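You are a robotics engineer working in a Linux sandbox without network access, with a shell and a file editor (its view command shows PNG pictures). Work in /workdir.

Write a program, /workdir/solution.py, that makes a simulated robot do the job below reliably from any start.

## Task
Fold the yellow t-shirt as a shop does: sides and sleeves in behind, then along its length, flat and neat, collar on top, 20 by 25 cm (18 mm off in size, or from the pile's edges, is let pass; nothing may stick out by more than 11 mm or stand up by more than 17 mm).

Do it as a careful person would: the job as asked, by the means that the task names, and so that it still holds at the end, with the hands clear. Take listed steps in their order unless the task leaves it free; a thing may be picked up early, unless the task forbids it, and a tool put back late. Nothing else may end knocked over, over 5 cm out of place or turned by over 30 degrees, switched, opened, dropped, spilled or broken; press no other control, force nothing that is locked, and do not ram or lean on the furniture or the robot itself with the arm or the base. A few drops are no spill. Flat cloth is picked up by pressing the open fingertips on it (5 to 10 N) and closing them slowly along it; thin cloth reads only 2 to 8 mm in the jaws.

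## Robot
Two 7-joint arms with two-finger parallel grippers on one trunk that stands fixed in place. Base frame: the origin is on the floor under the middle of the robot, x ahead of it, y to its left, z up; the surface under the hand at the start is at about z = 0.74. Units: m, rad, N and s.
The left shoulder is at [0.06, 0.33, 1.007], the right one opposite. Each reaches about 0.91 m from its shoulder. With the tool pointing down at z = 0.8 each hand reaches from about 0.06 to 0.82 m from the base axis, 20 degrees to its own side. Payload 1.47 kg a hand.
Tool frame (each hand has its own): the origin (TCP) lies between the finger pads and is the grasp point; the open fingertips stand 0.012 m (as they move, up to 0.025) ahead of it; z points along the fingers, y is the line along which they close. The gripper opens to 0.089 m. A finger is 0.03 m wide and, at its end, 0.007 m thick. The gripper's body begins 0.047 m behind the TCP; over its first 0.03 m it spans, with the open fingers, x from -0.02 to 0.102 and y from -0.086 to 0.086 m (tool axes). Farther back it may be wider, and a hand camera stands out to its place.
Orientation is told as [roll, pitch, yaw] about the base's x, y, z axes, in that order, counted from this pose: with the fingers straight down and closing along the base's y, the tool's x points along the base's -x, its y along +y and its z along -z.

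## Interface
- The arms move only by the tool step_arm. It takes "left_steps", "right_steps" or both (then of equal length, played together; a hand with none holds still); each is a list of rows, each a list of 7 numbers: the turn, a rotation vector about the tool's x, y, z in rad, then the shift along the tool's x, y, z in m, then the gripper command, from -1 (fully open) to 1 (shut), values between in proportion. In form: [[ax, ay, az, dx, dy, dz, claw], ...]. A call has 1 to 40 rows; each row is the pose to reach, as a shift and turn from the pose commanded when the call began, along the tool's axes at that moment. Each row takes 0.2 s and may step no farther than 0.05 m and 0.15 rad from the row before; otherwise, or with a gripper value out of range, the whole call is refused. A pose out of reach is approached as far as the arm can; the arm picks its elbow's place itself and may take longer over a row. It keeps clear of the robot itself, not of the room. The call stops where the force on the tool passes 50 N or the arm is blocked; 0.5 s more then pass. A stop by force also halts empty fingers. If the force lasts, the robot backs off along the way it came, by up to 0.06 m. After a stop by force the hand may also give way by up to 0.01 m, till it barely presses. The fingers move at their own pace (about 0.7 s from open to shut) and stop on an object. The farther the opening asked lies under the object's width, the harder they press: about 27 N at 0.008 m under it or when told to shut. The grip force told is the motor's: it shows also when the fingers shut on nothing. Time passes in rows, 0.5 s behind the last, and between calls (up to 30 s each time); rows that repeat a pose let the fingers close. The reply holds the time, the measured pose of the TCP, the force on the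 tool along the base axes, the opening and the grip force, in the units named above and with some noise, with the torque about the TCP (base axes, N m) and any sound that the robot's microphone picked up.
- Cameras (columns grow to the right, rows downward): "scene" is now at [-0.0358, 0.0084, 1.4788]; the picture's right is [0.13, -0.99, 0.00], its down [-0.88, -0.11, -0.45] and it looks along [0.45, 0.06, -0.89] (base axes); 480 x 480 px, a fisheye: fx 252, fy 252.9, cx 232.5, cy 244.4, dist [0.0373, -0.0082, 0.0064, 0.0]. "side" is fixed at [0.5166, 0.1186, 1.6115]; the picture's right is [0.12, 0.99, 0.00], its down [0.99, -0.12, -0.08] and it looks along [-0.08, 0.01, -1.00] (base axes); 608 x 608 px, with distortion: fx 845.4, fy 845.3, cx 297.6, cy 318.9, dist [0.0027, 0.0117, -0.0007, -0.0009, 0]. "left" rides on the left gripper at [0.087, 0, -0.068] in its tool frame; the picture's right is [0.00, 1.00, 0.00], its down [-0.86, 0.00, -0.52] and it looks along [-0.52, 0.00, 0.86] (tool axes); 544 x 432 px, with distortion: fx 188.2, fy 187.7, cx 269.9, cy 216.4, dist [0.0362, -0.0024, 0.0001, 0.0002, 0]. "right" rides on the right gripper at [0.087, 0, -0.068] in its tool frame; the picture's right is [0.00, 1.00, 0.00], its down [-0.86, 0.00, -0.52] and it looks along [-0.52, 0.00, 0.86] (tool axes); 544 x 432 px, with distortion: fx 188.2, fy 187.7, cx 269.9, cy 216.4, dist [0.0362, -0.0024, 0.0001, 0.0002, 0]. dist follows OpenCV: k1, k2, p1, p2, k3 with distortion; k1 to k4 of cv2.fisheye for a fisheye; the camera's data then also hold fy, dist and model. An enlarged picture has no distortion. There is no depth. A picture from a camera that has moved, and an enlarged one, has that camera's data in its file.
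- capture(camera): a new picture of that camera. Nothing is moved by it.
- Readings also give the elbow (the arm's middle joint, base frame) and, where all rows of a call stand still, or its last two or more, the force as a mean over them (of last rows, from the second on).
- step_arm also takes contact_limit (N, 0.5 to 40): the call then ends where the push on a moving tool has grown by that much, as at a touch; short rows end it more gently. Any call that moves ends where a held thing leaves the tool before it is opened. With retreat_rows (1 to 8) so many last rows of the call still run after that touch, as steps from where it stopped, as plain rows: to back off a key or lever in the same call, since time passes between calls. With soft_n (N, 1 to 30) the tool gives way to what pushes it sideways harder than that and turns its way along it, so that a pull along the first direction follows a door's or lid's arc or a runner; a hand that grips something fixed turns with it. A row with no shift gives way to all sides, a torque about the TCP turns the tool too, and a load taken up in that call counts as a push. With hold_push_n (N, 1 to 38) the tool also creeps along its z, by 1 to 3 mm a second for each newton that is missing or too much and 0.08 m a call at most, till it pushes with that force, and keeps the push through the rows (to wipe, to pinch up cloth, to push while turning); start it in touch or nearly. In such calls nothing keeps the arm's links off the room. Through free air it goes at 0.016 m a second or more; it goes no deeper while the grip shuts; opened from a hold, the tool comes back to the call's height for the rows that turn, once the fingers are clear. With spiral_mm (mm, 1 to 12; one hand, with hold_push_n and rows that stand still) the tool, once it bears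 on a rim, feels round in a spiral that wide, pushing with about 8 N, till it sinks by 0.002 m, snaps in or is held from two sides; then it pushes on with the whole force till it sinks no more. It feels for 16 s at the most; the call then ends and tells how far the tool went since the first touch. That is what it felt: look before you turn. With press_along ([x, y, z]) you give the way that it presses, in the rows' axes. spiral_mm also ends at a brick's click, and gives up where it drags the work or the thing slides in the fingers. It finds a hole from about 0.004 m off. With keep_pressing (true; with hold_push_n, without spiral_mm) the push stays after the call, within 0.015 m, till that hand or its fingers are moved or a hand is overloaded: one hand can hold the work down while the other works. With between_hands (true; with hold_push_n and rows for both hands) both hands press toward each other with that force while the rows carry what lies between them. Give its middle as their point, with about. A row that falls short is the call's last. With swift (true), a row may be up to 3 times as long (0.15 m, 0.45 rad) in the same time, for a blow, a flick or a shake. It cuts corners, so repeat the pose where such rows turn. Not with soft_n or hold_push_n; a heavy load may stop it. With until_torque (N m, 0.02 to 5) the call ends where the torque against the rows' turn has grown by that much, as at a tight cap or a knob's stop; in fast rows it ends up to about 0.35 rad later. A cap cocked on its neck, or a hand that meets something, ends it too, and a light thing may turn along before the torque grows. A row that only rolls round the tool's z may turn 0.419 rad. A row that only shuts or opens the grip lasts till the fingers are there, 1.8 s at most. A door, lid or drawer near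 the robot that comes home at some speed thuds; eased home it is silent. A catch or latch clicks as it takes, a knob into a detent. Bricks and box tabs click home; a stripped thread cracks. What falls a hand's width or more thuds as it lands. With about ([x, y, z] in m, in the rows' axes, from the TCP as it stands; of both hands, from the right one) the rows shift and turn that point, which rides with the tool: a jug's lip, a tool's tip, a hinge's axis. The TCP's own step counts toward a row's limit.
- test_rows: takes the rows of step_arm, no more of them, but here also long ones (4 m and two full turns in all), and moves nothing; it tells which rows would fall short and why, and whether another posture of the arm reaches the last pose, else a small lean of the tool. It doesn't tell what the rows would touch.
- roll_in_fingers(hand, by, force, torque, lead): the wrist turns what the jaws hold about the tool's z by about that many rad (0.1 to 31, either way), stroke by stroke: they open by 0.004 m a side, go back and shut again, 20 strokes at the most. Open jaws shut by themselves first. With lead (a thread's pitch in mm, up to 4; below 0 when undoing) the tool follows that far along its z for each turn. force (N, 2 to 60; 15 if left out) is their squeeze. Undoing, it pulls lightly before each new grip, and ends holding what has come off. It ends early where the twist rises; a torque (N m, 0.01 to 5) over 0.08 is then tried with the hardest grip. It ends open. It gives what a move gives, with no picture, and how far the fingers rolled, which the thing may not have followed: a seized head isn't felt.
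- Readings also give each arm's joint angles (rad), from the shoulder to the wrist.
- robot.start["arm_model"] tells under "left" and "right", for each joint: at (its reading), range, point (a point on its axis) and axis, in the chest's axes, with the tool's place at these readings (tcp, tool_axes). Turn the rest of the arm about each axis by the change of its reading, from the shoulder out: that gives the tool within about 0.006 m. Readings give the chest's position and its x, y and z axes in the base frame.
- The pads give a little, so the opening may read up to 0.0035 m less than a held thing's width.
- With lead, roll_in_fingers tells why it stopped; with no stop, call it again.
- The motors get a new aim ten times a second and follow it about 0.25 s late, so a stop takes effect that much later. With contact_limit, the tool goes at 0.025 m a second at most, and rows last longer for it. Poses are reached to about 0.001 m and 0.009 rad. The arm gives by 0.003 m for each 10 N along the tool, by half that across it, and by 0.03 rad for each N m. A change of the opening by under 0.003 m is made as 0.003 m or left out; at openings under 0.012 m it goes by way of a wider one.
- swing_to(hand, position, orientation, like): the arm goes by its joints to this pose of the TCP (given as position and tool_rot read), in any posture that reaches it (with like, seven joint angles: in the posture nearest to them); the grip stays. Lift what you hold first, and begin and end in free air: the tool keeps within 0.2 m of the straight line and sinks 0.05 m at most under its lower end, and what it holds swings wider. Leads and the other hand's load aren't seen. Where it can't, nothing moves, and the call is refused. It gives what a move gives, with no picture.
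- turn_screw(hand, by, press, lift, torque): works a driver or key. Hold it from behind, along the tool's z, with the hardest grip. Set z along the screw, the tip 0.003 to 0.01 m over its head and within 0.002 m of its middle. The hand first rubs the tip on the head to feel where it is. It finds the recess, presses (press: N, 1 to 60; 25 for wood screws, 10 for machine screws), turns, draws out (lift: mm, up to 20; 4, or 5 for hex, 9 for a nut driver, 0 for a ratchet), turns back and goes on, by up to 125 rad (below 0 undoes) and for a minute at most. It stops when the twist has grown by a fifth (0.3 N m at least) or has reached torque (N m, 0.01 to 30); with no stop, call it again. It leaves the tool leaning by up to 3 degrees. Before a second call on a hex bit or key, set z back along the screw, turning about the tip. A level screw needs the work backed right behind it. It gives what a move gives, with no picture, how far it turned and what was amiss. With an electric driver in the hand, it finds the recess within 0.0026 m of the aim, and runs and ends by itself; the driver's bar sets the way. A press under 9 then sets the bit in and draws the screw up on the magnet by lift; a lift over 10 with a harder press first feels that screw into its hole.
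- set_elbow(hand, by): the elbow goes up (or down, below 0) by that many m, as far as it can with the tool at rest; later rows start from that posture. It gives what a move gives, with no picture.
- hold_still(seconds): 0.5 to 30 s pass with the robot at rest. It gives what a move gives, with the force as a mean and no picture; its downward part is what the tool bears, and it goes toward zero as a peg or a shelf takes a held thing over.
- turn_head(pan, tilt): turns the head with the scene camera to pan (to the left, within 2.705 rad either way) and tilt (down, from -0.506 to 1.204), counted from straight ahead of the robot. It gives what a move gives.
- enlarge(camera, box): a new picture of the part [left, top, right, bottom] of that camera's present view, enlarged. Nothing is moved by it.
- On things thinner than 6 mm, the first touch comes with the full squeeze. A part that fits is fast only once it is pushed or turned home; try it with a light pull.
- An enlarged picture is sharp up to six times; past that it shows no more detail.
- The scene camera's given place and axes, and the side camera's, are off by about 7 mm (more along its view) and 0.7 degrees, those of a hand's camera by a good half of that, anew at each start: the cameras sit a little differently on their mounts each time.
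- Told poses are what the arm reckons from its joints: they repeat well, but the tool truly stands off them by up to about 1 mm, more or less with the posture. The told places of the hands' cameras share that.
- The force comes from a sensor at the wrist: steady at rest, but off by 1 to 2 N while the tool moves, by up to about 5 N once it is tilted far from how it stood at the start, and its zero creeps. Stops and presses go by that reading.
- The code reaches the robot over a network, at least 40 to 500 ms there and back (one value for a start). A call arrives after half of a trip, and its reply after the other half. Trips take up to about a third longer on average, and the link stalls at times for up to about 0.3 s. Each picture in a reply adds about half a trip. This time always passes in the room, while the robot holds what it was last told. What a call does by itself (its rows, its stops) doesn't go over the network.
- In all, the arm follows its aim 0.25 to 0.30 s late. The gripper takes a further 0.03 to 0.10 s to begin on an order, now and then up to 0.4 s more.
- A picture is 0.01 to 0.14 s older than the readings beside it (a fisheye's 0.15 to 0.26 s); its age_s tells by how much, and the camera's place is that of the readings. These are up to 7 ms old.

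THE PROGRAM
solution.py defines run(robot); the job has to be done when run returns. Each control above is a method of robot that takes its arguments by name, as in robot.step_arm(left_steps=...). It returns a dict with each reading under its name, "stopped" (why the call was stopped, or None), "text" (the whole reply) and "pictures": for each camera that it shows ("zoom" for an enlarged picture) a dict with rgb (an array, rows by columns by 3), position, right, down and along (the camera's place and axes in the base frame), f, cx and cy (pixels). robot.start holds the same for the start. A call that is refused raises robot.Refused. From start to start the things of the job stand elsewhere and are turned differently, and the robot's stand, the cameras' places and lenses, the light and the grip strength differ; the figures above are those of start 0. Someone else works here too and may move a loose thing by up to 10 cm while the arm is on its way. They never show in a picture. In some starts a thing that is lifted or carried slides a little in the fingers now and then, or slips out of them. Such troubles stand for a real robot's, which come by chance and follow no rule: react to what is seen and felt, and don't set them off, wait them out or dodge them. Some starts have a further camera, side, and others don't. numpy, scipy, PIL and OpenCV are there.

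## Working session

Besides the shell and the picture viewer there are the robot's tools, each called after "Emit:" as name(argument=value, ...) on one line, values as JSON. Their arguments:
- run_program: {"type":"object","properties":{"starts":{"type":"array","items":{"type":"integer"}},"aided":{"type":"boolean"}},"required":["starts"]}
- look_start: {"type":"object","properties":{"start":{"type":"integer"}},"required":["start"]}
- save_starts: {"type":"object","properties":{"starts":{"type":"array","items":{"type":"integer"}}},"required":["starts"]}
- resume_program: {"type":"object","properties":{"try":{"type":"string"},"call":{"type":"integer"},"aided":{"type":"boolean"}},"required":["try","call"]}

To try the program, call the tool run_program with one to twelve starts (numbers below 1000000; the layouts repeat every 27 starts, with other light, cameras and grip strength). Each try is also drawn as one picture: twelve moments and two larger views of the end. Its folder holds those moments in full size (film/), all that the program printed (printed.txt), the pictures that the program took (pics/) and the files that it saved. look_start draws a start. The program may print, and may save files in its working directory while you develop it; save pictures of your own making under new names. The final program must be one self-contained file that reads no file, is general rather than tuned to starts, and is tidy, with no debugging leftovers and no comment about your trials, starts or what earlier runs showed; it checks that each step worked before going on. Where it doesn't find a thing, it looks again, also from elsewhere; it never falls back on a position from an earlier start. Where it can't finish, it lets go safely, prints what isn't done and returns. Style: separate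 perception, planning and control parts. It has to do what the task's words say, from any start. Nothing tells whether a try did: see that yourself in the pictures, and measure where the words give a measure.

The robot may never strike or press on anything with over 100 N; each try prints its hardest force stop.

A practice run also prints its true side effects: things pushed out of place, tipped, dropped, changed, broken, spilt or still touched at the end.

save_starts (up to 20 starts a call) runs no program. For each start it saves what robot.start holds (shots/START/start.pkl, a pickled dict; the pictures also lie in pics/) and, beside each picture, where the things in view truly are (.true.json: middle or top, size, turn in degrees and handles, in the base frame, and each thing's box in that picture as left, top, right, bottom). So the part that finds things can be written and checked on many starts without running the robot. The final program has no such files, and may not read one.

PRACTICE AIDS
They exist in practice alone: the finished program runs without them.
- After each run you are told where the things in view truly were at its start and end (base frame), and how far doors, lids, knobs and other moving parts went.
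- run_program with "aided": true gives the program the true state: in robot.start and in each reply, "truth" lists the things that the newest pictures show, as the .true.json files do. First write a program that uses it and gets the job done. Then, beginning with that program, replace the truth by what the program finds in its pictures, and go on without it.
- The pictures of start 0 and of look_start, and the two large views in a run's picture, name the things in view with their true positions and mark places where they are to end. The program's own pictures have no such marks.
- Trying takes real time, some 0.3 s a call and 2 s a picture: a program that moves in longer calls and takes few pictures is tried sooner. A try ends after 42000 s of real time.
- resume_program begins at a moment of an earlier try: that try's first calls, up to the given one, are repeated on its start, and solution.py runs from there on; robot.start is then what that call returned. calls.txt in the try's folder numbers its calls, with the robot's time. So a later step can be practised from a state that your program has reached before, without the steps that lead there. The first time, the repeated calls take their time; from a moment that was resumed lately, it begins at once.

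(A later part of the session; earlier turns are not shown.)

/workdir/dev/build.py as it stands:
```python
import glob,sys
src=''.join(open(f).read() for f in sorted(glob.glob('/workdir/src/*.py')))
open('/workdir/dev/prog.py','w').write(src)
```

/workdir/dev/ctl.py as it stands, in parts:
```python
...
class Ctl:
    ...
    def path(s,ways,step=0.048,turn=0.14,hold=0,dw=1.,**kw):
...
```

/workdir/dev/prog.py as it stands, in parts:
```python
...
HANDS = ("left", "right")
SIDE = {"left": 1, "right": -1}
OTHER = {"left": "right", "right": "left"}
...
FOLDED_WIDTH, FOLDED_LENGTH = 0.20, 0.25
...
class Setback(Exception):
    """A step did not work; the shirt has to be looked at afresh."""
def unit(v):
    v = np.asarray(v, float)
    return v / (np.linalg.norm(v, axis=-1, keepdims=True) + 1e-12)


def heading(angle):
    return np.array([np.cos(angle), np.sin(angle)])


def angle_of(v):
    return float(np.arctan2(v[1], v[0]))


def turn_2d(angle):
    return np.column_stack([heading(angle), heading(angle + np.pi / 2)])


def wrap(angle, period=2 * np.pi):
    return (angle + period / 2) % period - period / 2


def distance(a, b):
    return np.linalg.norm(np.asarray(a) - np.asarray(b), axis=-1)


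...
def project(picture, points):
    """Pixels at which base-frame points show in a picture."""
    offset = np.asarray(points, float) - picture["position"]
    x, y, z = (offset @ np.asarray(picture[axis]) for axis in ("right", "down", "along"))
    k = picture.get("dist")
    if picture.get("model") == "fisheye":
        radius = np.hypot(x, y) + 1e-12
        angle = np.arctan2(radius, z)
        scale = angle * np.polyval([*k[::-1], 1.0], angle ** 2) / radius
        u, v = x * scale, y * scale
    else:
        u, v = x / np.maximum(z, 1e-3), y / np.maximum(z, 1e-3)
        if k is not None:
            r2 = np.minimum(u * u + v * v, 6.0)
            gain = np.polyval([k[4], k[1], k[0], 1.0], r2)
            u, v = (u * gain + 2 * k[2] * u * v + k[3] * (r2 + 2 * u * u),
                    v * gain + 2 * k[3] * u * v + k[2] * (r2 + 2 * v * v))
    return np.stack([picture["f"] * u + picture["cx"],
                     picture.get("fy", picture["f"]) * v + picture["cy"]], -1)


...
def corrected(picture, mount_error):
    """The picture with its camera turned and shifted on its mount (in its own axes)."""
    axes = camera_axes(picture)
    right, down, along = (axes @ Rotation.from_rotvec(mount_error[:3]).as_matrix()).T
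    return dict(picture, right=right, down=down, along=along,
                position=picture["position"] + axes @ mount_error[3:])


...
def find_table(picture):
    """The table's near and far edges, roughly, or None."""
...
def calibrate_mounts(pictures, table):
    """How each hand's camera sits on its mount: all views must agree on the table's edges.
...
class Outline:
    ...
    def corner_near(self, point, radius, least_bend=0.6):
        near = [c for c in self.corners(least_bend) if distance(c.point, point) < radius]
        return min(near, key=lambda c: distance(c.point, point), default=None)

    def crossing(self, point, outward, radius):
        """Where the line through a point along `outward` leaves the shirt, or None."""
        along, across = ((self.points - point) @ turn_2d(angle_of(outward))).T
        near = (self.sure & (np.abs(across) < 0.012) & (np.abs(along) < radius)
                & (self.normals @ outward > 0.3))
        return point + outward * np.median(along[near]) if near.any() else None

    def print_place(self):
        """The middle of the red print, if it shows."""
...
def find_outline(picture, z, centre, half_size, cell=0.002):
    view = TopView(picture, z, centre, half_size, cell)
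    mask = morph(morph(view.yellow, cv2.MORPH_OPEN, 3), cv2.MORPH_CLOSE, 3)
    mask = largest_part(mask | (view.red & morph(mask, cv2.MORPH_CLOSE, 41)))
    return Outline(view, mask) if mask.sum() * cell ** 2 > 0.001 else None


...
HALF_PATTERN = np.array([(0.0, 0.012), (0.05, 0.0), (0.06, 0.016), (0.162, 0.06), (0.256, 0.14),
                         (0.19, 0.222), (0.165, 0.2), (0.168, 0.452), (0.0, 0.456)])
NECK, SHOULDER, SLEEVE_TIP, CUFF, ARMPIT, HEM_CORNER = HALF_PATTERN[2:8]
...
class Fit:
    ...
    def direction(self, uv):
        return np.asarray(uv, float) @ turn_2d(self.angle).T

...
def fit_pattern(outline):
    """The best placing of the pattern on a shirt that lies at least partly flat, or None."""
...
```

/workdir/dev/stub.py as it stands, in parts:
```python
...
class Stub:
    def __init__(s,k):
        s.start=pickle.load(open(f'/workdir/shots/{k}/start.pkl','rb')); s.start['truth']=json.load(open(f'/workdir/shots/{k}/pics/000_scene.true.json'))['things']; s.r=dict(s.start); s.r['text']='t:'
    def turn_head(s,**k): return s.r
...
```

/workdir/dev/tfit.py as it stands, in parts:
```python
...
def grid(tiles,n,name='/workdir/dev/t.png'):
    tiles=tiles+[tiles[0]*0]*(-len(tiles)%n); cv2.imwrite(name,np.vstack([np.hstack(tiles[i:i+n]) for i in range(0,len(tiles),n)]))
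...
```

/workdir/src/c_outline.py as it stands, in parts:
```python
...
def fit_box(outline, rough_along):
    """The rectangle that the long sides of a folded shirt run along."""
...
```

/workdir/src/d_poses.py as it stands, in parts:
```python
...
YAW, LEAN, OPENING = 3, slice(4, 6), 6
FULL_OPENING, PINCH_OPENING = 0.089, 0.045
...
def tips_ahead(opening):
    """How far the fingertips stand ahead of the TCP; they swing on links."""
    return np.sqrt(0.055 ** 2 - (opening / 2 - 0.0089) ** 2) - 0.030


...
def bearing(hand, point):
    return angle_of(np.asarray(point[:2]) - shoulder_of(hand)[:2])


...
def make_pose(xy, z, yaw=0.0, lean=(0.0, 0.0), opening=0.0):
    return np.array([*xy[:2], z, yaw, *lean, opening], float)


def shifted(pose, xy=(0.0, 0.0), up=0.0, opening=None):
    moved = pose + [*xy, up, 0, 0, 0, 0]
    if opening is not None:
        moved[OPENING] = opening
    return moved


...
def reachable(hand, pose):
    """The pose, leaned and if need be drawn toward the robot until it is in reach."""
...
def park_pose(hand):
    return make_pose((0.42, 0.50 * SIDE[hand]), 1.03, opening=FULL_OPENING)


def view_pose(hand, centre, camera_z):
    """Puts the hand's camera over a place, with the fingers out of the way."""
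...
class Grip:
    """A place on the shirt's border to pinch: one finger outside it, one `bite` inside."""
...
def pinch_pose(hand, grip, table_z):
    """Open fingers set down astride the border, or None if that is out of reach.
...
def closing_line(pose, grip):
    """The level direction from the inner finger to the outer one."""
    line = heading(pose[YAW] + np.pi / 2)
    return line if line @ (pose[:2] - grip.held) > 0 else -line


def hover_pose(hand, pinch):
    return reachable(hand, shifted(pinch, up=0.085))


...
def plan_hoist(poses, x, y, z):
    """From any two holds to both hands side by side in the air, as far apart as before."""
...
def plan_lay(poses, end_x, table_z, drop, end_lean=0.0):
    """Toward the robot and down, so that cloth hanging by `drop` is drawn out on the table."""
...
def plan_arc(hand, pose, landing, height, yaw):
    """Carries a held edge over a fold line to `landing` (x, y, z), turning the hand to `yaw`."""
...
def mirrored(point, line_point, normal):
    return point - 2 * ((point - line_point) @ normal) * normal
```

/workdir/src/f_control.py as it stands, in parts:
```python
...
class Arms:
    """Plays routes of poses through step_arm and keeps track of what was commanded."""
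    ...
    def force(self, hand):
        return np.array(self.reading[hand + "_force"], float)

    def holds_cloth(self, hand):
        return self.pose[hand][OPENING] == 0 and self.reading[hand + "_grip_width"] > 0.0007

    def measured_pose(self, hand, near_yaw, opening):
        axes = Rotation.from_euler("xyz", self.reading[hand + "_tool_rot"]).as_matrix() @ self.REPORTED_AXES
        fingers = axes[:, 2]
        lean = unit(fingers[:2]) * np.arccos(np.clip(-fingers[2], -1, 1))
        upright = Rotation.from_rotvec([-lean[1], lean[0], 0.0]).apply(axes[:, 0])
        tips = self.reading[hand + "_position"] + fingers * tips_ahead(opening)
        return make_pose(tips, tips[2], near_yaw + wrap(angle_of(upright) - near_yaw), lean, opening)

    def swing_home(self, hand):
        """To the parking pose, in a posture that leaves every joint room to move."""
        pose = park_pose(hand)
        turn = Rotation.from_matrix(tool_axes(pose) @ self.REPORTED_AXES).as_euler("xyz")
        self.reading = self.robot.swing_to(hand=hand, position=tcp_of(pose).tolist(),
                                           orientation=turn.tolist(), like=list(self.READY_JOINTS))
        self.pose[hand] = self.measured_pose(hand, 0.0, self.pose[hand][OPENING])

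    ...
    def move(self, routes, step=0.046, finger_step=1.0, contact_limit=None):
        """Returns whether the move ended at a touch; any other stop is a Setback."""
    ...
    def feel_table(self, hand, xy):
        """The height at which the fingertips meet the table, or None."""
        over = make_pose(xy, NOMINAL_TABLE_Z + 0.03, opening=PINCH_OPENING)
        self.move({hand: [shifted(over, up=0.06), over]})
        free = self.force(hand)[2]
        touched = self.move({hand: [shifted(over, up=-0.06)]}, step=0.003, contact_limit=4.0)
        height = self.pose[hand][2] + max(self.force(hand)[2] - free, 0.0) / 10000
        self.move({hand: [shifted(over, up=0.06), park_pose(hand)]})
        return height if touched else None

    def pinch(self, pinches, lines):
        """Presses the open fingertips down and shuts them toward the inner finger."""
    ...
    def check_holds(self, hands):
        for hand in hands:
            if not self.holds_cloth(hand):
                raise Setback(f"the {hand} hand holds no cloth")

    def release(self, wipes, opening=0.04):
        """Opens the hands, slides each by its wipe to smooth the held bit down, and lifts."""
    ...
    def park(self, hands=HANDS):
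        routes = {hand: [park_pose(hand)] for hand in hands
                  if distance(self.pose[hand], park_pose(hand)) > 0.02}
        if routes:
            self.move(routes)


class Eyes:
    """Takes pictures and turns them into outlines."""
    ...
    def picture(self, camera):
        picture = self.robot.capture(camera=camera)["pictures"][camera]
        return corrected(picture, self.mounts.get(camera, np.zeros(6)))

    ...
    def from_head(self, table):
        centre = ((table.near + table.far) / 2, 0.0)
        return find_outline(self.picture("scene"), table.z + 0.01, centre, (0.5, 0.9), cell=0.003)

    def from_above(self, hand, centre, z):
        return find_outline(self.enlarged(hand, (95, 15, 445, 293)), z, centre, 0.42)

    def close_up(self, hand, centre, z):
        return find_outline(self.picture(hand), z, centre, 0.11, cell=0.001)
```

```bash
cd /workdir; sed -i 's|        free = self.force(hand)\[2\]\n||' src/f_control.py; python - <<'EOF'
p='/workdir/src/f_control.py'; s=open(p).read()
s=s.replace("        free = self.force(hand)[2]\n        touched","        touched").replace("height = self.pose[hand][2] + max(self.force(hand)[2] - free, 0.0) / 10000","height = self.pose[hand][2]")
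open(p,'w').write(s)
EOF
cat > src/e_grips.py <<'EOF'


def corner_grip(corner):
    return Grip(corner.point, corner.outward, at_corner=True, bite=0.03)


def by_hand(grips):
    return dict(zip(HANDS, sorted(grips, key=lambda grip: -grip.point[1])))


def outermost_grip(outline, table):
    """The hand and the grip for the corner that sticks out of a heap the most."""
    def merit(corner):
        return distance(corner.point, outline.centre) + 0.03 * corner.bend

    for corner in sorted(outline.corners(0.4), key=merit, reverse=True):
        for hand in sorted(HANDS, key=lambda hand: -SIDE[hand] * corner.point[1]):
            grip = corner_grip(corner)
            if corner.point[0] > table.near + 0.01 and pinch_pose(hand, grip, table.z) is not None:
                return hand, grip
    raise Setback("no corner of the shirt is in reach")


def trailing_corner(outline, start, way):
    """The corner that trails the farthest behind `start` along `way`."""
    corners = [c for c in outline.corners(0.5) if (c.point - start) @ way > 0.15]
    if not corners:
        raise Setback("no trailing corner shows")
    return max(corners, key=lambda c: (c.point - start) @ way + 0.02 * c.bend)


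def edge_grip(outline, point, outward, radius):
    border = outline.crossing(point, outward, radius)
    return None if border is None else Grip(border, outward)


def shoulder_grip(outline, fit, u):
    place = (u * fit.far_side, np.interp(u, *HALF_PATTERN[2:5].T))
    return edge_grip(outline, fit.place(place), fit.direction((0, -1)), 0.045)


def hem_grip(outline, fit, u):
    return edge_grip(outline, fit.place((u * fit.far_side, HEM_CORNER[1])), fit.direction((0, 1)), 0.03)


def hem_corner_grip(outline, fit):
    corner = outline.corner_near(fit.place(HEM_CORNER * [fit.far_side, 1]), 0.04)
    return corner and corner_grip(corner)


def sleeve_grip(outline, fit):
    """On the far sleeve's upper edge, close to its tip."""
    flip = np.array([fit.far_side, 1])
    edge = unit(SLEEVE_TIP - SHOULDER)
    return edge_grip(outline, fit.place((SLEEVE_TIP - 0.02 * edge) * flip),
                     fit.direction(edge[::-1] * [1, -1] * flip), 0.035)


def far_side_shows(outline, fit):
    """Whether the far shoulder and hem corner can be told, with the body spread between them."""
    return (fit is not None and abs(np.cos(fit.angle)) > 0.7 and outline.area > 0.095
            and fit.matched.mean() > 0.4
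            and fit.share(fit.far_side, (0.15, 0.2), (0.25, 0.44)) > 0.55
            and fit.share(fit.far_side, (0.0, 0.2), (0.44, 0.5)) > 0.55
            and hem_corner_grip(outline, fit) is not None
            and shoulder_grip(outline, fit, 0.14) is not None)


def far_side_is_flat(fit):
    return (fit.share(fit.far_side, (0.03, 0.17), (0.0, 0.07)) > 0.6
            and fit.share(fit.far_side, (0.17, 0.3), (0.06, 0.22)) > 0.55)


def near_fold(outline, fit):
    """A point of the near side's fold line and its normal (away from the robot), or None."""
    local = fit.local(outline.points) * [-fit.far_side, 1]
    border = local[outline.sure & (local[:, 0] > 0) & (local[:, 1] > 0.07) & (local[:, 1] < 0.42)]
    if len(border) < 50:
        return None
    line = np.polyfit(border[:, 1], border[:, 0], 1)
    ends = np.array([(np.polyval(line, v), v) for v in (0.07, 0.42)])
    bulge = border[:, 0] - np.polyval(line, border[:, 1])
    if np.abs(ends[:, 0] - FOLDED_WIDTH / 2).max() > 0.03 or np.abs(bulge).max() > 0.02:
        return None
    first, last = fit.place(ends * [-fit.far_side, 1])
    normal = unit(last - first)[::-1] * [1, -1]
    return (first + last) / 2, normal * np.sign(normal[0])


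def is_strip(box):
    """Whether both sides are folded in and the length is still to be folded."""
    return (box is not None and abs(box.width - FOLDED_WIDTH) < 0.035
            and abs(box.length - HEM_CORNER[1]) < 0.04 and box.stick_out < 0.025)


def is_pile(box):
    return (box is not None and abs(box.width - FOLDED_WIDTH) < 0.05
            and abs(box.length - FOLDED_LENGTH) < 0.05)
EOF
cat > src/g_job.py <<'EOF'


# ======================================================================================
# The job
# ======================================================================================

class Folder:
    """Looks at the shirt, does the step that its state calls for, and looks again."""
    MOST_STEPS, MOST_SECONDS = 24, 900
    HEM_BY_CORNER = False
    FOLD_U = 0.108
    LAY_LEAN = 0.0
    SIDE_ARC = 0.65
    SIDE_ALLOWANCE = 0.010
    LENGTH_ARC = 0.13
    ONE_HAND = False
    OVERHANG = 0.015

    def __init__(self, robot):
        self.robot = robot
        self.arms = Arms(robot)
        self.eyes = Eyes(robot)
        self.table = None
        self.along = None  # from the collar to the hem, once the shirt lies face down

    # ---- getting ready and looking

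    def go_home(self):
        first, second = sorted(HANDS, key=lambda hand: -SIDE[hand] * self.arms.pose[hand][1])
        waiting = [first, second]
        for hand in (first, second, first):
            if hand in waiting:
                try:
                    self.arms.swing_home(hand)
                    waiting.remove(hand)
                except self.robot.Refused:
                    pass
        self.arms.park()

    def search_with_head(self, find):
        for pan, tilt in ((0.0, 0.9), (0.5, 0.9), (-0.5, 0.9), (0.0, 1.2), (0.0, 0.6)):
            self.robot.turn_head(pan=pan, tilt=tilt)
            found = find()
            if found is not None:
                return found
        raise Setback("the table or the shirt is not to be seen")

    def prepare(self):
        """Finds the table, feels its height and calibrates the hands' cameras on its edges."""
        self.go_home()
        table = self.search_with_head(lambda: find_table(self.eyes.picture("scene")))
        heap = self.search_with_head(lambda: self.eyes.from_head(table))
        x = max(table.near + 0.1, 0.42)
        hand = "right" if heap.centre[1] > 0 else "left"
        table.z = self.arms.feel_table(hand, (x, 0.36 * SIDE[hand])) or table.z
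        pictures = []
        for ahead, height, yaw, lean in ((0.08, 0.33, 1.2, 0.0), (0.0, 0.15, 1.2, 0.0), (0.0, 0.15, 0.0, 0.3),
                                         (0.0, 0.15, -1.2, 0.0), (0.08, 0.33, -1.2, 0.0), (0.08, 0.36, 0.0, 0.5)):
            self.arms.move({hand: [reachable(hand, make_pose(
                (x + ahead, 0.32 * SIDE[hand]), table.z + height, yaw * SIDE[hand], (lean, 0.0),
                FULL_OPENING))] for hand in HANDS})
            pictures += [(hand, self.eyes.picture(hand)) for hand in HANDS]
        self.eyes.mounts, self.table = calibrate_mounts(pictures, table)

    def look_from_above(self, hand, centre):
        """The shirt's outline by one hand's camera, which moves on if it is off the mark."""
        other = self.arms.pose[OTHER[hand]]
        for _ in range(2):
            aim = np.array(centre)
            aim[1] = SIDE[hand] * max(SIDE[hand] * aim[1], SIDE[hand] * other[1] + 0.28)
            self.arms.move({hand: [view_pose(hand, aim, self.table.z + 0.52)]})
            outline = self.eyes.from_above(hand, centre, self.table.z + 0.005)
            if outline is None:
                break
            if outline.sure.mean() > 0.93 or distance(outline.centre, centre) < 0.07:
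                break
            centre = outline.centre
        if outline is None:
            raise Setback("the shirt is not under the camera")
        return outline

    def survey(self):
        """The outline of the shirt lying free."""
        self.arms.park()
        rough = self.eyes.from_head(self.table) or self.search_with_head(lambda: self.eyes.from_head(self.table))
        centre = (rough.points.min(0) + rough.points.max(0)) / 2
        return self.look_from_above("left" if centre[1] > 0 else "right", centre)

    # ---- taking hold

    def plan_pinches(self, grips):
        if any(grip is None for grip in grips.values()):
            raise Setback("a place to pinch does not show")
        pinches = {hand: pinch_pose(hand, grip, self.table.z) for hand, grip in grips.items()}
        if any(pinch is None for pinch in pinches.values()):
            raise Setback("a place to pinch is out of reach")
        return pinches

    def confirm(self, hand, grip, outline):
        """The grip as the hovering hand sees it; a Setback if the shirt has been moved."""
        close = self.eyes.close_up(hand, grip.point, self.table.z + 0.004)
        if close is None:
            raise Setback("the shirt has been moved")
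        near = close.points[close.sure & (distance(close.points, grip.point) < 0.07)]
        if len(near) < 5 or np.median(cKDTree(outline.points).query(near)[0]) > 0.012:
            raise Setback("the shirt has been moved")
        if grip.at_corner:
            corner = close.corner_near(grip.point, 0.02, 0.3)
            point = corner and corner.point
        else:
            point = close.crossing(grip.point, grip.outward, 0.015)
        return grip if point is None else Grip(point, grip.outward, grip.at_corner, grip.bite)

    def take(self, grips, outline, pinches=None):
        """Pinches the grips; returns by hand the direction from the inner to the outer finger."""
        plan = pinches or self.plan_pinches
        routes = {hand: [park_pose(hand)] for hand in HANDS if not self.arms.holds_cloth(hand)}
        routes.update({hand: [hover_pose(hand, pinch)] for hand, pinch in plan(grips).items()})
        self.arms.move(routes)
        grips = {hand: self.confirm(hand, grip, outline) for hand, grip in grips.items()}
        pinches = plan(grips)
        lines = {hand: closing_line(pinches[hand], grips[hand]) for hand in grips}
        self.arms.pinch(pinches, lines)
        return lines

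    def carry(self, routes, **options):
        self.arms.move(routes, **options)
        self.arms.check_holds(routes)

    def pull_taut(self, most):
        """Draws the hands apart until the cloth between them pulls, then eases off."""
        def apart(by):
            return {hand: [reachable(hand, shifted(self.arms.pose[hand], (0, SIDE[hand] * by)))]
                    for hand in HANDS}

        if self.arms.move(apart(most), step=0.005, contact_limit=2.0):
            self.carry(apart(-0.008))

    def release_outward(self, hands):
        self.arms.release({hand: np.array([0.0, 0.035 * SIDE[hand]]) for hand in hands})

    # ---- opening the heap

    def trail_out(self, hand):
        """Hangs the shirt from one hand and draws it out toward that hand's side."""
        x, z, side = max(self.table.near + 0.17, 0.52), self.table.z, SIDE[hand]
        yaw = bearing(hand, (x, 0.0))
        self.carry({hand: [reachable(hand, pose) for pose in (
            shifted(self.arms.pose[hand], up=0.12), make_pose((x, 0.0), z + 0.42, yaw),
            make_pose((x, -0.02 * side), z + 0.62, yaw), make_pose((x, 0.2 * side), z + 0.33),
            make_pose((x, 0.36 * side), z + 0.10), make_pose((x, 0.43 * side), z + 0.025))]})
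        return self.look_from_above(OTHER[hand], (x, 0.08 * side))

    def hang_and_lay(self, end_x, middle_y=0.0, drop=None, slack=0.1, end_lean=0.0):
        """Hangs the shirt from both hands and lays it out toward the robot."""
        span = distance(*(self.arms.pose[hand][:2] for hand in HANDS))
        drop = drop or (0.36 if span > 0.4 else 0.46)
        self.carry(plan_hoist(self.arms.pose, 0.86, middle_y, self.table.z + drop + 0.03))
        if slack:
            self.pull_taut(min(slack, max(0.01, (0.6 - span) / 2)))
        self.carry(plan_lay(self.arms.pose, end_x, self.table.z, drop, end_lean))

    def take_long_hold(self, outline):
        """Ends with the hands on two corners of the shirt that lie far apart."""
        hand, grip = outermost_grip(outline, self.table)
        self.take({hand: grip}, outline)
        for tries_left in (2, 1, 0):
            outline = self.trail_out(hand)
            held = self.arms.pose[hand][:2]
            corner = trailing_corner(outline, held, np.array([0.0, -SIDE[hand]]))
            if distance(corner.point, held) > 0.41 or not tries_left:
                self.take({OTHER[hand]: corner_grip(corner)}, outline)
                return
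            self.release_outward([hand])
            hand = OTHER[hand]
            self.take({hand: corner_grip(corner)}, outline)

    def open_out(self, outline):
        """Swaps one hold after another for the trailing corner, until a whole side trails."""
        self.along = None
        self.take_long_hold(outline)
        for swaps_left in (2, 1, 0):
            end_x = max(self.table.near - 0.02, 0.33)
            self.hang_and_lay(end_x)
            rough = self.eyes.from_head(self.table)
            if rough is None or not swaps_left:
                break
            tip = rough.points[np.argmax(rough.points[:, 0])]
            kept = "left" if tip[1] > 0 else "right"
            free = OTHER[kept]
            self.release_outward([free])
            outline = self.look_from_above(free, (end_x + 0.22, 0.0))
            if far_side_shows(outline, fit_pattern(outline)):
                break
            held = self.arms.pose[kept][:2]
            corner = trailing_corner(outline, held, unit([1.0, 0.25 * SIDE[kept]]))
            self.take({free: corner_grip(corner)}, outline)
        self.release_outward([hand for hand in HANDS if self.arms.holds_cloth(hand)])

    # ---- folding

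    def turn_over(self, outline, fit):
        """Turns the shirt over by its far side, which leaves the other side lying flat."""
        self.along = None
        self.take(by_hand([shoulder_grip(outline, fit, 0.14), hem_corner_grip(outline, fit)]), outline)
        self.hang_and_lay(max(self.table.near + 0.02, 0.36), drop=0.41, slack=0.04)
        self.release_outward(HANDS)

    def fold_first_side(self, outline, fit):
        """Lays the shirt face down by the far side's fold line; that side falls on its back."""
        shoulder = shoulder_grip(outline, fit, self.FOLD_U)
        hem = hem_corner_grip(outline, fit) if self.HEM_BY_CORNER else hem_grip(outline, fit, self.FOLD_U)
        if shoulder is None or hem is None:
            raise Setback("the far side's fold line does not show")
        collar_side = np.sign(shoulder.point[1] - hem.point[1])
        self.take(by_hand([shoulder, hem]), outline)
        end_x = max(self.table.near + 0.05, 0.45)
        self.hang_and_lay(end_x, 0.1 * collar_side, drop=0.37, slack=0.03, end_lean=self.LAY_LEAN)
        self.along = np.array([0.0, -collar_side])
        if self.HEM_BY_CORNER:
            hand = "right" if collar_side > 0 else "left"
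            flap = abs(fit.local(hem.held)[0]) - FOLDED_WIDTH / 2
            self.carry({hand: [shifted(self.arms.pose[hand], (-flap, 0), -0.008)]})
            pose = self.arms.pose[hand]
            self.carry({hand: plan_arc(hand, pose, pose[:3] + [2 * flap, 0, 0.004], 0.7 * flap, SIDE[hand] * 0.8)})
        self.release_outward(HANDS)

    def fold_second_side(self, outline, fit, near_point, normal):
        """Carries the far sleeve and hem corner over a line parallel to the first fold."""
        self.along = fit.direction((0, 1))
        grips = [sleeve_grip(outline, fit), hem_corner_grip(outline, fit)]
        if any(grip is None for grip in grips):
            raise Setback("the far sleeve or hem corner does not show")
        lines = self.take(by_hand(grips), outline)
        fold, routes = near_point + FOLDED_WIDTH * normal, {}
        for hand in HANDS:
            pose = self.arms.pose[hand]
            landing = mirrored(pose[:2], fold, normal) + self.SIDE_ALLOWANCE * normal
            yaw = pose[YAW] + wrap(angle_of(normal) - angle_of(lines[hand]))
            routes[hand] = plan_arc(hand, pose, np.r_[landing, self.table.z + 0.014],
                                    self.SIDE_ARC * (pose[:2] - fold) @ normal, yaw)
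        self.carry(routes, step=0.03)
        self.arms.release(dict.fromkeys(HANDS, -0.035 * normal))

    def fold_length(self, outline, box):
        """Carries the collar's end over to the hem."""
        collar = box.centre - box.along * box.length / 2
        far_hand = "left" if box.along[1] < 0 else "right"
        offsets = {far_hand: 0.0} if self.ONE_HAND else {far_hand: 0.072, OTHER[far_hand]: -0.072}
        grips = {hand: edge_grip(outline, collar + offset * box.across, -box.along, 0.05)
                 for hand, offset in offsets.items()}
        self.take(grips, outline, lambda grips: plan_end_pinches(grips, far_hand, self.table.z))
        fold, routes = box.centre + box.along * self.OVERHANG / 2, {}
        for hand in grips:
            pose = self.arms.pose[hand]
            landing = np.r_[mirrored(pose[:2], fold, box.along), self.table.z + 0.022]
            routes[hand] = plan_end_arc(hand, pose, landing, self.LENGTH_ARC, hand == far_hand)
        self.carry(routes, step=0.035)
        self.arms.release(dict.fromkeys(grips, 0.04 * box.along))
        self.arms.park([OTHER[far_hand]])

    def face_shows(self, outline):
        return outline.print_place() is not None

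    def step(self):
        """Does the next step; returns True when there is none left."""
        outline = self.survey()
        box = None if self.along is None else fit_box(outline, self.along)
        if is_pile(box):
            print(f"folded to {box.width:.3f} by {box.length:.3f} m, stick-out {box.stick_out:.3f}")
            return True
        fit = fit_pattern(outline)
        face_up = self.face_shows(outline)
        if is_strip(box) and not face_up:
            self.fold_length(outline, box)
        elif not far_side_shows(outline, fit):
            self.open_out(outline)
        elif far_side_is_flat(fit) and face_up:
            self.fold_first_side(outline, fit)
        elif self.along is not None and not face_up and (fold := near_fold(outline, fit)):
            self.fold_second_side(outline, fit, *fold)
        else:
            self.turn_over(outline, fit)
        return False

    def let_go(self):
        """Opens both hands where they are, lifts them clear and parks them."""
        try:
            self.arms.release({hand: np.zeros(2) for hand in HANDS if self.arms.pose[hand][2] < self.table.z + 0.7})
        except Setback:
            pass
        self.go_home()

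    def run(self):
        self.prepare()
        for _ in range(self.MOST_STEPS):
            try:
                if self.step():
                    self.arms.park()
                    return
            except Setback as setback:
                print("Setback:", setback)
                self.let_go()
            if self.arms.reading["t"] > self.MOST_SECONDS:
                break
        print("Not done: the shirt is not folded.")


def run(robot):
    Folder(robot).run()
EOF
cat >> src/d_poses.py <<'EOF'


NEAR_HAND_LEAN = 0.6


def plan_end_pinches(grips, far_hand, table_z):
    """Pinches side by side on the strip's end; the near hand leans in under the far one's arm."""
    pinches = {}
    for hand, grip in grips.items():
        pose = None if grip is None else pinch_pose(hand, grip, table_z)
        if pose is None:
            raise Setback("the collar's end is out of reach")
        if hand != far_hand:
            lean = pose[LEAN] @ heading(pose[YAW])
            pose[LEAN] += max(NEAR_HAND_LEAN - lean, 0.0) * heading(pose[YAW])
            pose[2] = table_z + 0.010 * np.sin(max(lean, NEAR_HAND_LEAN))
        pinches[hand] = pose
    return pinches


def plan_end_arc(hand, pose, landing, height, is_far):
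    route = plan_arc(hand, pose, landing, height, 0.0 if not is_far else pose[YAW])
    if not is_far:
        for share, waypoint in zip(np.linspace(0, 1, len(route)), route):
            waypoint[LEAN] = (1 - share) * pose[LEAN] + share * np.array([NEAR_HAND_LEAN, 0.0])
            waypoint[:] = reachable(hand, waypoint)
    return route
EOF
python dev/build.py; python - <<'EOF'
import sys,pickle; sys.path.insert(0,'/workdir/dev')
from prog import *
for z in (1.0,1.1,1.15,1.2,1.25,1.36):
  print(z,[reachable('left',make_pose((0.9,y),z)).round(2)[[0,1,4,5]].tolist() for y in (0.0,0.16,0.26)])
s=pickle.load(open('/workdir/shots/0/start.pkl','rb')); print(s['arm_model']['left'])
EOF
```

```text
1.0 [[0.87, 0.01, 0.82, -0.32], [0.9, 0.16, 0.78, -0.16], [0.9, 0.26, 0.72, -0.06]]
1.1 [[0.85, 0.02, 0.86, -0.34], [0.9, 0.16, 0.92, -0.19], [0.9, 0.26, 0.86, -0.07]]
1.15 [[0.83, 0.03, 0.86, -0.34], [0.88, 0.16, 0.92, -0.19], [0.89, 0.26, 0.92, -0.08]]
1.2 [[0.82, 0.03, 0.87, -0.34], [0.85, 0.17, 0.9, -0.18], [0.87, 0.26, 0.94, -0.08]]
1.25 [[0.79, 0.04, 0.87, -0.34], [0.83, 0.17, 0.92, -0.19], [0.84, 0.26, 0.94, -0.08]]
1.36 [[0.7, 0.08, 0.87, -0.34], [0.73, 0.19, 0.9, -0.18], [0.75, 0.27, 0.94, -0.08]]
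{'at': [1.13254, -0.49951, -1.01665, 2.15897, -0.43808, 1.2898, -2.83459], 'range': [[-3.05433, 3.05433], [-2.02458, 2.05949], [-3.05433, 3.05433], [-0.05236, 3.15905], [-3.05433, 3.05433], [-1.65806, 3.10669], [-3.05433, 3.05433]], 'point': [[0.06, 0.33, 0.0], [0.06, 0.33, 0.0], [0.0004, 0.4571, 0.2572], [0.0512, 0.4541, 0.2704], [0.3935, 0.3808, 0.2429], [0.3935, 0.3808, 0.2429], [0.466, 0.358, 0.1459]], 'axis': [[0.0, 0.0, -1.0], [0.9055, 0.4244, 0.0], [0.2033, -0.4337, -0.8778], [0.1598, 0.8992, -0.4073], [-0.9165, 0.2884, 0.2773], [0.3003, 0.9539, 0.0002], [-0.0001, -0.0002, 1.0]], 'slides': [False, False, False, False, False, False, False], 'tcp': [0.466, 0.358, -0.0039], 'tool_axes': [[-1.0, -0.002, -0.0001], [-0.002, 1.0, 0.0002], [0.0001, 0.0002, -1.0]]}
```

```bash
cd /workdir; cat > dev/mock.py <<'EOF'
"""crude local stand-in for the robot: real kinematics, toy cloth. For catching crashes, joint limits and arm clashes."""
import sys,pickle,json,numpy as np,cv2
from scipy.spatial.transform import Rotation as Rot
from scipy.spatial import Delaunay
import scipy.sparse as sp
sys.path.insert(0,'/workdir/dev')
import prog as P
R0=np.diag([-1.,1.,-1.]); ZT=0.74; CH=np.array([0,0,1.007])
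def rv(a,t):
    K=np.array([[0,-a[2],a[1]],[a[2],0,-a[0]],[-a[1],a[0],0]]); return np.eye(3)+np.sin(t)*K+(1-np.cos(t))*K@K
class Arm:
    def __init__(s,m):
        s.m={k:np.array(v,float) for k,v in m.items()}; s.q=s.m['at'].copy(); s.m['axis']=P.unit(s.m['axis']); s.p,s.R=s.fk(s.q)[:2]; s.w=0.089
    def fk(s,q):
        R=np.eye(3); t=np.zeros(3); pts=[]; ax=[]
        for a,p,d in zip(s.m['axis'],s.m['point'],q-s.m['at']):
            pts.append(R@p+t+CH); ax.append(R@a); Q=rv(a,d); t=t+R@(p-Q@p); R=R@Q
        return R@s.m['tcp']+t+CH,R@s.m['tool_axes'].T,np.array(pts),np.array(ax)
    def ik(s,p,R,q=None,n=12):
        q=(s.q if q is None else q).copy()
        for _ in range(n):
            a,Q,pts,ax=s.fk(q); e=np.r_[p-a,0.3*Rot.from_matrix(R@Q.T).as_rotvec()]
            if np.linalg.norm(e)<2e-4: break
            J=np.vstack([np.cross(ax,a-pts).T,0.3*ax.T]); d=J.T@np.linalg.solve(J@J.T+1e-4*np.eye(6),e); q=np.clip(q+d*min(1,0.25/np.abs(d).max()),*s.m['range'].T)
        return q,np.linalg.norm(e)
    def balls(s):
        p,R,pts,_=s.fk(s.q); out=[]
        for a,b,r in ((pts[3],pts[4],0.05),(pts[4],pts[6],0.05),(pts[6],p-R[:,2]*0.09,0.048)): out+=[[*(a+(b-a)*f),r] for f in np.linspace(0,1,6)]
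        out+=[[*(p+R@v),r] for v,r in (((0,0.05,-0.06),0.025),((0,-0.05,-0.06),0.025),((0.085,0,-0.075),0.025),((0,0,0),0.018))]
        return np.array(out)
class Cloth:
    def __init__(s,xy,ang,face,crumple,rng):
        poly=np.vstack([P.HALF_PATTERN,P.HALF_PATTERN[-2:0:-1]*[-1,1]]).astype(np.float32)
        b=np.vstack([np.linspace(a,c,max(1,round(float(np.linalg.norm(a-c))/0.022)),endpoint=False) for a,c in zip(poly,np.roll(poly,-1,0))])
        ins=lambda p:cv2.pointPolygonTest(poly,(float(p[0]),float(p[1])),True)
        g=[(u+0.011*(j%2),v) for j,v in enumerate(np.arange(0.01,0.5,0.02)) for u in np.arange(-0.3,0.3,0.022)]
        s.uv=uv=np.vstack([b,[p for p in g if ins(p)>0.011]]); T=Delaunay(uv).simplices; s.T=T=np.array([t for t in T if ins(uv[t].mean(0))>0.002])
        D=np.linalg.norm(uv[:,None]-uv,axis=2); s.i,s.j=np.nonzero(np.triu((D<0.042)&(D>0))); s.L=D[s.i,s.j]; s.near=s.L<0.03; n=len(uv); m=len(s.L); s.D=D
        s.A=sp.csr_matrix((np.r_[np.ones(m),-np.ones(m)],(np.r_[s.i,s.j],np.r_[np.arange(m),np.arange(m)])),shape=(n,m))
        s.x=np.c_[((uv-[0,0.23])*[face,1])@P.turn_2d(ang).T+xy,np.full(n,ZT+0.002)]; s.pins={}; s.when=np.zeros(n); s.t=0; s.v=s.x*0
        s.key=[int(np.argmin(P.distance(uv,k))) for k in (P.HEM_CORNER*[-1,1],P.HEM_CORNER,P.SLEEVE_TIP,P.SLEEVE_TIP*[-1,1],(0,0.012))]
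        if crumple:
            k=rng.integers(n); a=s.x[k].copy(); top=np.r_[xy,1.2]
            for p in np.r_[np.linspace(a,top,14),np.linspace(top,[xy[0]+0.05,xy[1],0.76],14)]: s.pins={'x':(k,p)}; s.run(8)
            s.pins={}; s.run(20)
    def run(s,n):
        for _ in range(n):
            s.t+=1; x0=s.x; x=x0+0.75*s.v-[0,0,0.0022]
            for it in range(10):
                d=x[s.j]-x[s.i]; l=np.sqrt((d*d).sum(1))+1e-9; k=np.where(s.near|(l>s.L),0.2,0.01); x=x+s.A@(d*(k*(1-s.L/l))[:,None])
                for k,p in s.pins.values():
                    e=x-p; l=np.sqrt((e*e).sum(1))+1e-9; x=p+e*np.minimum(1,1.02*s.D[k]/l)[:,None]
                for k,p in s.pins.values(): x[k]=p
                low=x[:,2]<ZT+0.0021; x[low,2]=ZT+0.002; e=x[low,:2]-x0[low,:2]; l=np.sqrt((e*e).sum(1))[:,None]+1e-9; x[low,:2]-=e*np.minimum(1,0.0002/l)
            s.v=x-x0; s.x=x; s.when[x[:,2]>ZT+0.012]=s.t
class Mock:
    class Refused(Exception): pass
    def __init__(s,k,flat=None,seed=0):
        s.st=st=pickle.load(open(f'/workdir/shots/{k}/start.pkl','rb')); s.rng=rng=np.random.default_rng(seed+k); s.arms={h:Arm(st['arm_model'][h]) for h in P.HANDS}
        s.near=P.find_table(st['pictures']['scene']).near; c=np.array(json.load(open(f'/workdir/shots/{k}/pics/000_scene.true.json'))['things'][0]['centre'][:2])
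        s.cloth=Cloth(c,rng.uniform(0,6.3),1,True,rng) if flat is None else Cloth([max(s.near+0.2,0.52),0],*flat,False,rng)
        s.err={c:np.r_[rng.normal(0,0.005,3),rng.normal(0,0.003,3)] for c in ('left','right','scene')}; s.t=0; s.clear=1; s.warn=[]; s.calls=0; s.start=s.reply()
    def reply(s,stopped=None,**k):
        r=dict(t=round(s.t,1),stopped=stopped,text='',pictures={}); x=s.cloth.x; s.calls+=1
        for h,a in s.arms.items():
            p,R,pts,_=a.fk(a.q); tip=p+R[:,2]*P.tips_ahead(a.w)
            r.update({h+'_position':p,h+'_tool_rot':Rot.from_matrix(R@R0).as_euler('xyz'),h+'_force':[0,0,max(0,ZT+0.003-tip[2])*1500],h+'_grip_width':max(a.w,0.003*(h in s.cloth.pins)),h+'_joint angles':a.q.copy(),h+'_elbow':pts[3]})
        r['truth']=[dict(own_corners=x[s.cloth.key[:4]].round(3).tolist(),neck=x[s.cloth.key[4]].round(3).tolist(),centre=x.mean(0).round(3).tolist(),top_z=x[:,2].max().round(3),lies_open=0)]
        r.update(k); return r
    def turn_head(s,pan,tilt): s.t+=1; return s.reply()
    def swing_to(s,hand,position,orientation,like):
        a=s.arms[hand]; a.p=np.array(position); a.R=Rot.from_euler('xyz',orientation).as_matrix()@R0; a.q,e=a.ik(a.p,a.R,np.array(like),60); s.t+=3; return s.reply()
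    def step_arm(s,contact_limit=None,**k):
        rows={h:np.array(k[h+'_steps']) for h in P.HANDS if h+'_steps' in k}; base={h:(s.arms[h].p,s.arms[h].R) for h in rows}; n=len(next(iter(rows.values()))); assert 1<=n<=40 and all(len(r)==n for r in rows.values()); c=s.cloth; stop=None
        for i in range(n):
            for h,r in rows.items():
                a=s.arms[h]; prev=r[i-1] if i else np.zeros(7); assert np.linalg.norm(r[i,3:6]-prev[3:6])<=0.05 and (Rot.from_rotvec(prev[:3]).inv()*Rot.from_rotvec(r[i,:3])).magnitude()<=0.15,(h,i,r[i],prev)
                a.p=base[h][0]+base[h][1]@r[i,3:6]; a.R=base[h][1]@Rot.from_rotvec(r[i,:3]).as_matrix(); q,e=a.ik(a.p,a.R); jump=np.abs(q-a.q).max(); a.q=q; w=(1-r[i,6])/2*0.089; tip=a.p+a.R[:,2]*P.tips_ahead(w)
                if e>0.003 or jump>0.5 or q[5]<0.15 or np.abs(q[[0,2,4,6]]).max()>2.8: s.warn.append(f'{s.t:.0f} {h} err {e:.3f} jump {jump:.2f} q {q.round(1)} at {tip.round(2)}')
                if w<0.002<=a.w and tip[2]<ZT+0.015:
                    j=int(np.argmin(P.distance(c.x,tip)))
                    if P.distance(c.x[j],tip)<0.02: c.pins[h]=(j,tip)
                if w>0.01: c.pins.pop(h,None)
                if h in c.pins: c.pins[h]=(c.pins[h][0],tip)
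                a.w=w
                if contact_limit and tip[2]<ZT: stop='touch'
            if contact_limit and len(c.pins)==2:
                (i0,p0),(i1,p1)=c.pins.values()
                if P.distance(p0,p1)>1.05*c.D[i0,i1]: stop='touch'
            A,B=(a.balls() for a in s.arms.values()); gap=(P.distance(A[:,None,:3],B[:,:3])-A[:,None,3]-B[:,3]).min(); s.clear=min(s.clear,gap)
            if gap<0.02: s.warn.append(f'{s.t:.0f} arms gap {gap:.3f} {[a.p.round(2) for a in s.arms.values()]}')
            if c.pins or c.x[:,2].max()>ZT+0.004: c.run(6)
            s.t+=0.2
            if stop: break
        s.t+=0.8; return s.reply(stop)
    def camera(s,name):
        c={k:v for k,v in s.st['pictures'][name].items() if k!='rgb'}
        if name!='scene':
            p,R=s.arms[name].fk(s.arms[name].q)[:2]; c.update(position=p+R@[0.087,0,-0.068],right=R[:,1],down=R@P.unit([-0.856,0,-0.517]),along=R@P.unit([-0.517,0,0.856]))
        else: t=0.9; c.update(position=np.array([-0.03,0,1.48]),right=np.array([0,-1.,0]),down=np.array([-np.sin(t),0,-np.cos(t)]),along=np.array([np.cos(t),0,-np.sin(t)]))
        return c
    def draw(s,name,told):
        c=P.corrected(told,s.err[name]); H,W=s.st['pictures'][name]['rgb'].shape[:2]; im=np.full((H*3,W*3,3),(70,45,35),np.uint8); px=lambda X:np.clip((P.project(c,X)*3+1)*16,-2e5,2e5).astype(np.int32)
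        G=np.stack(np.meshgrid(np.linspace(s.near,s.near+0.68,18),np.linspace(-0.6,0.7,34),[ZT],indexing='ij'),-1)[:,:,0]; U=px(G); ok=P.unit(G-c['position'])@c['along']>0.3
        for i in range(17):
            for j in range(33):
                if ok[i:i+2,j:j+2].all(): cv2.fillConvexPoly(im,U[[i,i+1,i+1,i],[j,j,j+1,j+1]],(100,140,180),8,4)
        cl=s.cloth; U=px(cl.x); X=cl.x[cl.T]; up=np.cross(X[:,1]-X[:,0],X[:,2]-X[:,0])[:,2]>0; ok=(P.unit(cl.x-c['position'])@c['along']>0.3)[cl.T].all(1)
        for t in np.argsort(cl.when[cl.T].mean(1),kind='stable'):
            red=up[t] and P.distance(cl.uv[cl.T[t]].mean(0),(0,0.16))<0.035
            if ok[t]: cv2.fillConvexPoly(im,U[cl.T[t]],(200,50,30) if red else (220,170,40) if up[t] else (190,145,30),8,4)
        s.t+=0.4; return dict(told,rgb=cv2.resize(im,(W,H),interpolation=cv2.INTER_AREA))
    def capture(s,camera): return s.reply(pictures={camera:s.draw(camera,s.camera(camera))})
    def enlarge(s,camera,box):
        c=s.camera(camera); W=s.st['pictures'][camera]['rgb'].shape[1]; k=W/(box[2]-box[0]); c=dict({n:c[n] for n in ('position','right','down','along')},f=c['f']*k,cx=(c['cx']-box[0])*k,cy=(c['cy']-box[1])*k)
        return s.reply(pictures={'zoom':s.draw(camera,c)})
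EOF
cat > dev/wrap.py <<'EOF'
"""development wrapper: logs every call, picture and step of prog.Folder to files; prints little."""
import sys,os,time,pickle,traceback,contextlib,functools,numpy as np,cv2
import prog as P
class Done(BaseException): pass
class Proxy:
    def __init__(s,robot,limit,wall):
        s.robot=robot; s.start=robot.start; s.Refused=robot.Refused; s.n=0; s.r=robot.start; s.limit=limit; s.t0=time.time(); s.wall=wall; s.tag='start'; s.f=open('log.txt','w',buffering=1); s.trace=[]
    def truth(s): return (s.r.get('truth') or [None])[0]
    def log(s,*a): print(*a,file=s.f)
    def __getattr__(s,name):
        def call(**k):
            if s.r['t']>s.limit or time.time()-s.t0>s.wall: raise Done()
            r=getattr(s.robot,name)(**k); s.n+=1; s.r=dict(s.r,**{a:b for a,b in r.items() if a!='pictures'})
            for cam,p in (r.get('pictures') or {}).items():
                q=dict(p); q['jpg']=cv2.imencode('.jpg',q.pop('rgb'),[cv2.IMWRITE_JPEG_QUALITY,95])[1]
                pickle.dump(dict(pic=q,cam=k.get('camera'),truth=s.truth(),r=s.r),open(f'{s.n:03d}_{s.tag}_{cam}.pkl','wb'))
            if name not in('capture','enlarge'):
                f=lambda v,n=3:np.round(np.array(v,float),n).tolist()
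                s.log(f"  [{s.n}] {name} t{r['t']} w{time.time()-s.t0:.0f}",*[f"|{h[0]} {f(r[h+'_position'])} F{f(r[h+'_force'],1)} o{r[h+'_grip_width']:.4f} q{f(r[h+'_joint angles'],1)}" for h in P.HANDS if h+'_steps' in k or k.get('hand')==h],r['stopped'] or '')
                extra=[l for l in r['text'].split('\n') if l and not l.startswith(('t:','left_','right_','chest','head','left joints','right joints'))]
                if extra: s.log('     TEXT',extra)
            return r
        return call
STEPS='prepare survey take trail_out hang_and_lay open_out turn_over fold_first_side fold_second_side fold_length let_go touch_up'.split()
def run(robot,variant={},limit=330,wall=3.2*3600,truth_face=False):
    px=Proxy(robot,limit,wall); story=[]
    class F(P.Folder): pass
    for k,v in variant.items(): setattr(F,k,v) if hasattr(F,k) else setattr(P,k,v)
    def logged(name):
        f=getattr(P.Folder,name)
        def g(self,*a,**k):
            old=px.tag; px.tag=name; t=px.truth(); px.log(name,'t',px.r['t'],*([t['own_corners'],t['neck'],'top',t['top_z'],'open',t['lies_open']] if t else []))
            if name=='take': px.log('   grips',{h:g and (g.point.round(3).tolist(),g.outward.round(2).tolist()) for h,g in a[0].items()})
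            if name not in('survey','take','trail_out','hang_and_lay'): story.append(f"{name.replace('fold_','')}@{px.r['t']:.0f}")
            try: return f(self,*a,**k)
            finally:
                px.tag=old
                if name=='prepare': px.log('table',self.table,{h:m.round(4).tolist() for h,m in self.eyes.mounts.items()}); pickle.dump((self.table,self.eyes.mounts),open('calib.pk','wb'))
        return g
    for n in STEPS:
        if hasattr(P.Folder,n): setattr(F,n,logged(n))
    def face(self,o):
        seen=P.Folder.face_shows(self,o); t=px.truth()
        if not t: return seen
        up=cv2.contourArea(np.array(t['own_corners'],np.float32)[:,:2].copy(),True)>0; px.log('   face seen',seen,'truth',up)
        return (seen or up and self.along is None) if truth_face else seen
    F.face_shows=face
    px.log(variant); F(px) if 0 else None
    with contextlib.redirect_stdout(px.f):
        try: F(px).run()
        except Done: story.append('LIMIT')
        except Exception: traceback.print_exc(file=px.f); story.append('CRASH '+traceback.format_exc()[-200:])
    px.log('END',px.r['t'],px.truth()); px.log(*story)
    print(*story[1:],'end',px.r['t'],*[l.strip() for l in open('log.txt') if l.startswith(('folded','Not done'))])
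EOF
cat > dev/view.py <<'EOF'
import sys,glob,pickle,os; sys.path.insert(0,'/workdir/dev')
from tfit import *
def load(f):
    d=pickle.load(open(f,'rb')); p=d['pic']; p['rgb']=cv2.imdecode(p['jpg'],1); c=os.path.dirname(f)+'/calib.pk'
    if os.path.exists(c) and d['cam'] in HANDS: d['pic']=corrected(p,pickle.load(open(c,'rb'))[1][d['cam']])
    return d
def tile(f,sz,half=0.36,fit=True):
    d=load(f); t=d['truth']; label=f.split('start')[-1][:-9]; p=d['pic']
    o=find_outline(p,0.745,(0.6,0),(0.6,0.9),0.004)
    if o is None: return np.zeros((sz,sz,3),np.uint8)
    o=find_outline(p,0.745,(o.points.min(0)+o.points.max(0))/2,half,min(0.002,2*half/sz))
    return draw(o,fit_pattern(o) if fit else None,sz,label,t['own_corners']+[t['neck']] if t else [])
if __name__=='__main__':
    sz=int(sys.argv[1]); n=int(sys.argv[2]); tiles=[]
    for run in sys.argv[3:]:
        row=[tile(f,sz) for f in sorted(glob.glob(run+'/*_zoom.pkl'))]; tiles+=row+[row[0]*0]*(-len(row)%n) if row else []
    grid(tiles,n)
EOF
cat > dev/tmock.py <<'EOF'
import sys,os,shutil; sys.path.insert(0,'/workdir/dev')
from mock import *
import wrap
k=int(sys.argv[1]); flat=eval(sys.argv[2]); var=eval(sys.argv[3]) if len(sys.argv)>3 else {}
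d=f'/tmp/m_start{k}'; shutil.rmtree(d,ignore_errors=True); os.makedirs(d); os.chdir(d); m=Mock(k,flat); wrap.run(m,var,limit=float(os.environ.get('LIM',330)))
T,M=pickle.load(open('calib.pk','rb')); print('near',round(m.near,3),'clear',round(m.clear,3),'calib err',[(M[h]-m.err[h]).round(4).tolist() for h in M],T.z,'calls',m.calls)
print(*m.warn[::max(1,len(m.warn)//8)],sep='\n'); os.system('grep -E "^Setback|Error|line" log.txt | head -12')
EOF
time python dev/tmock.py 0 "(0.1,1)"
```

```text
Setback: an arm fell short of its pose
first_side@42 second_side@68 length@88 let_go@104 end 120.0 folded to 0.196 by 0.221 m, stick-out 0.010
near 0.32 clear -0.079 calib err [[0.0003, -0.0003, 0.0, 0.0002, -0.0002, -0.0009], [0.0, -0.0009, 0.0003, 0.0003, -0.0001, -0.0006]] 0.7370145823804314 calls 72
103 right err 0.018 jump 0.10 q [ 0.8  1.5  0.7 -0.1 -0.7  1.6  0.7] at [0.62 0.14 0.83]
103 right err 0.096 jump 0.06 q [ 0.8  1.5  0.7 -0.1 -0.7  1.6  0.7] at [0.62 0.14 0.86]
103 arms gap -0.016 [array([0.47, 0.14, 0.88]), array([0.62, 0.13, 0.89])]
104 right err 0.094 jump 0.00 q [ 0.8  1.5  0.7 -0.1 -0.7  1.6  0.7] at [0.62 0.14 0.87]
104 arms gap -0.015 [array([0.47, 0.14, 0.89]), array([0.62, 0.13, 0.89])]
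104 right err 0.092 jump 0.01 q [ 0.8  1.5  0.7 -0.1 -0.7  1.7  0.7] at [0.62 0.14 0.87]
104 arms gap -0.014 [array([0.47, 0.14, 0.89]), array([0.62, 0.13, 0.89])]
104 right err 0.260 jump 0.16 q [ 0.9  1.6  0.7 -0.1 -0.8  1.8  0.5] at [0.62 0.13 0.9 ]
104 arms gap -0.079 [array([0.47, 0.14, 0.92]), array([0.61, 0.13, 0.93])]
105 right err 0.550 jump 0.33 q [ 1.2  1.8  0.6 -0.1 -0.8  2.1  0.3] at [0.61 0.13 0.93]
105 right err 0.671 jump 0.26 q [ 1.1  1.8  0.5 -0.1 -0.9  2.4  0. ] at [0.61 0.13 0.97]
real	0m7.845s
user	0m7.995s
sys	0m0.276s
```

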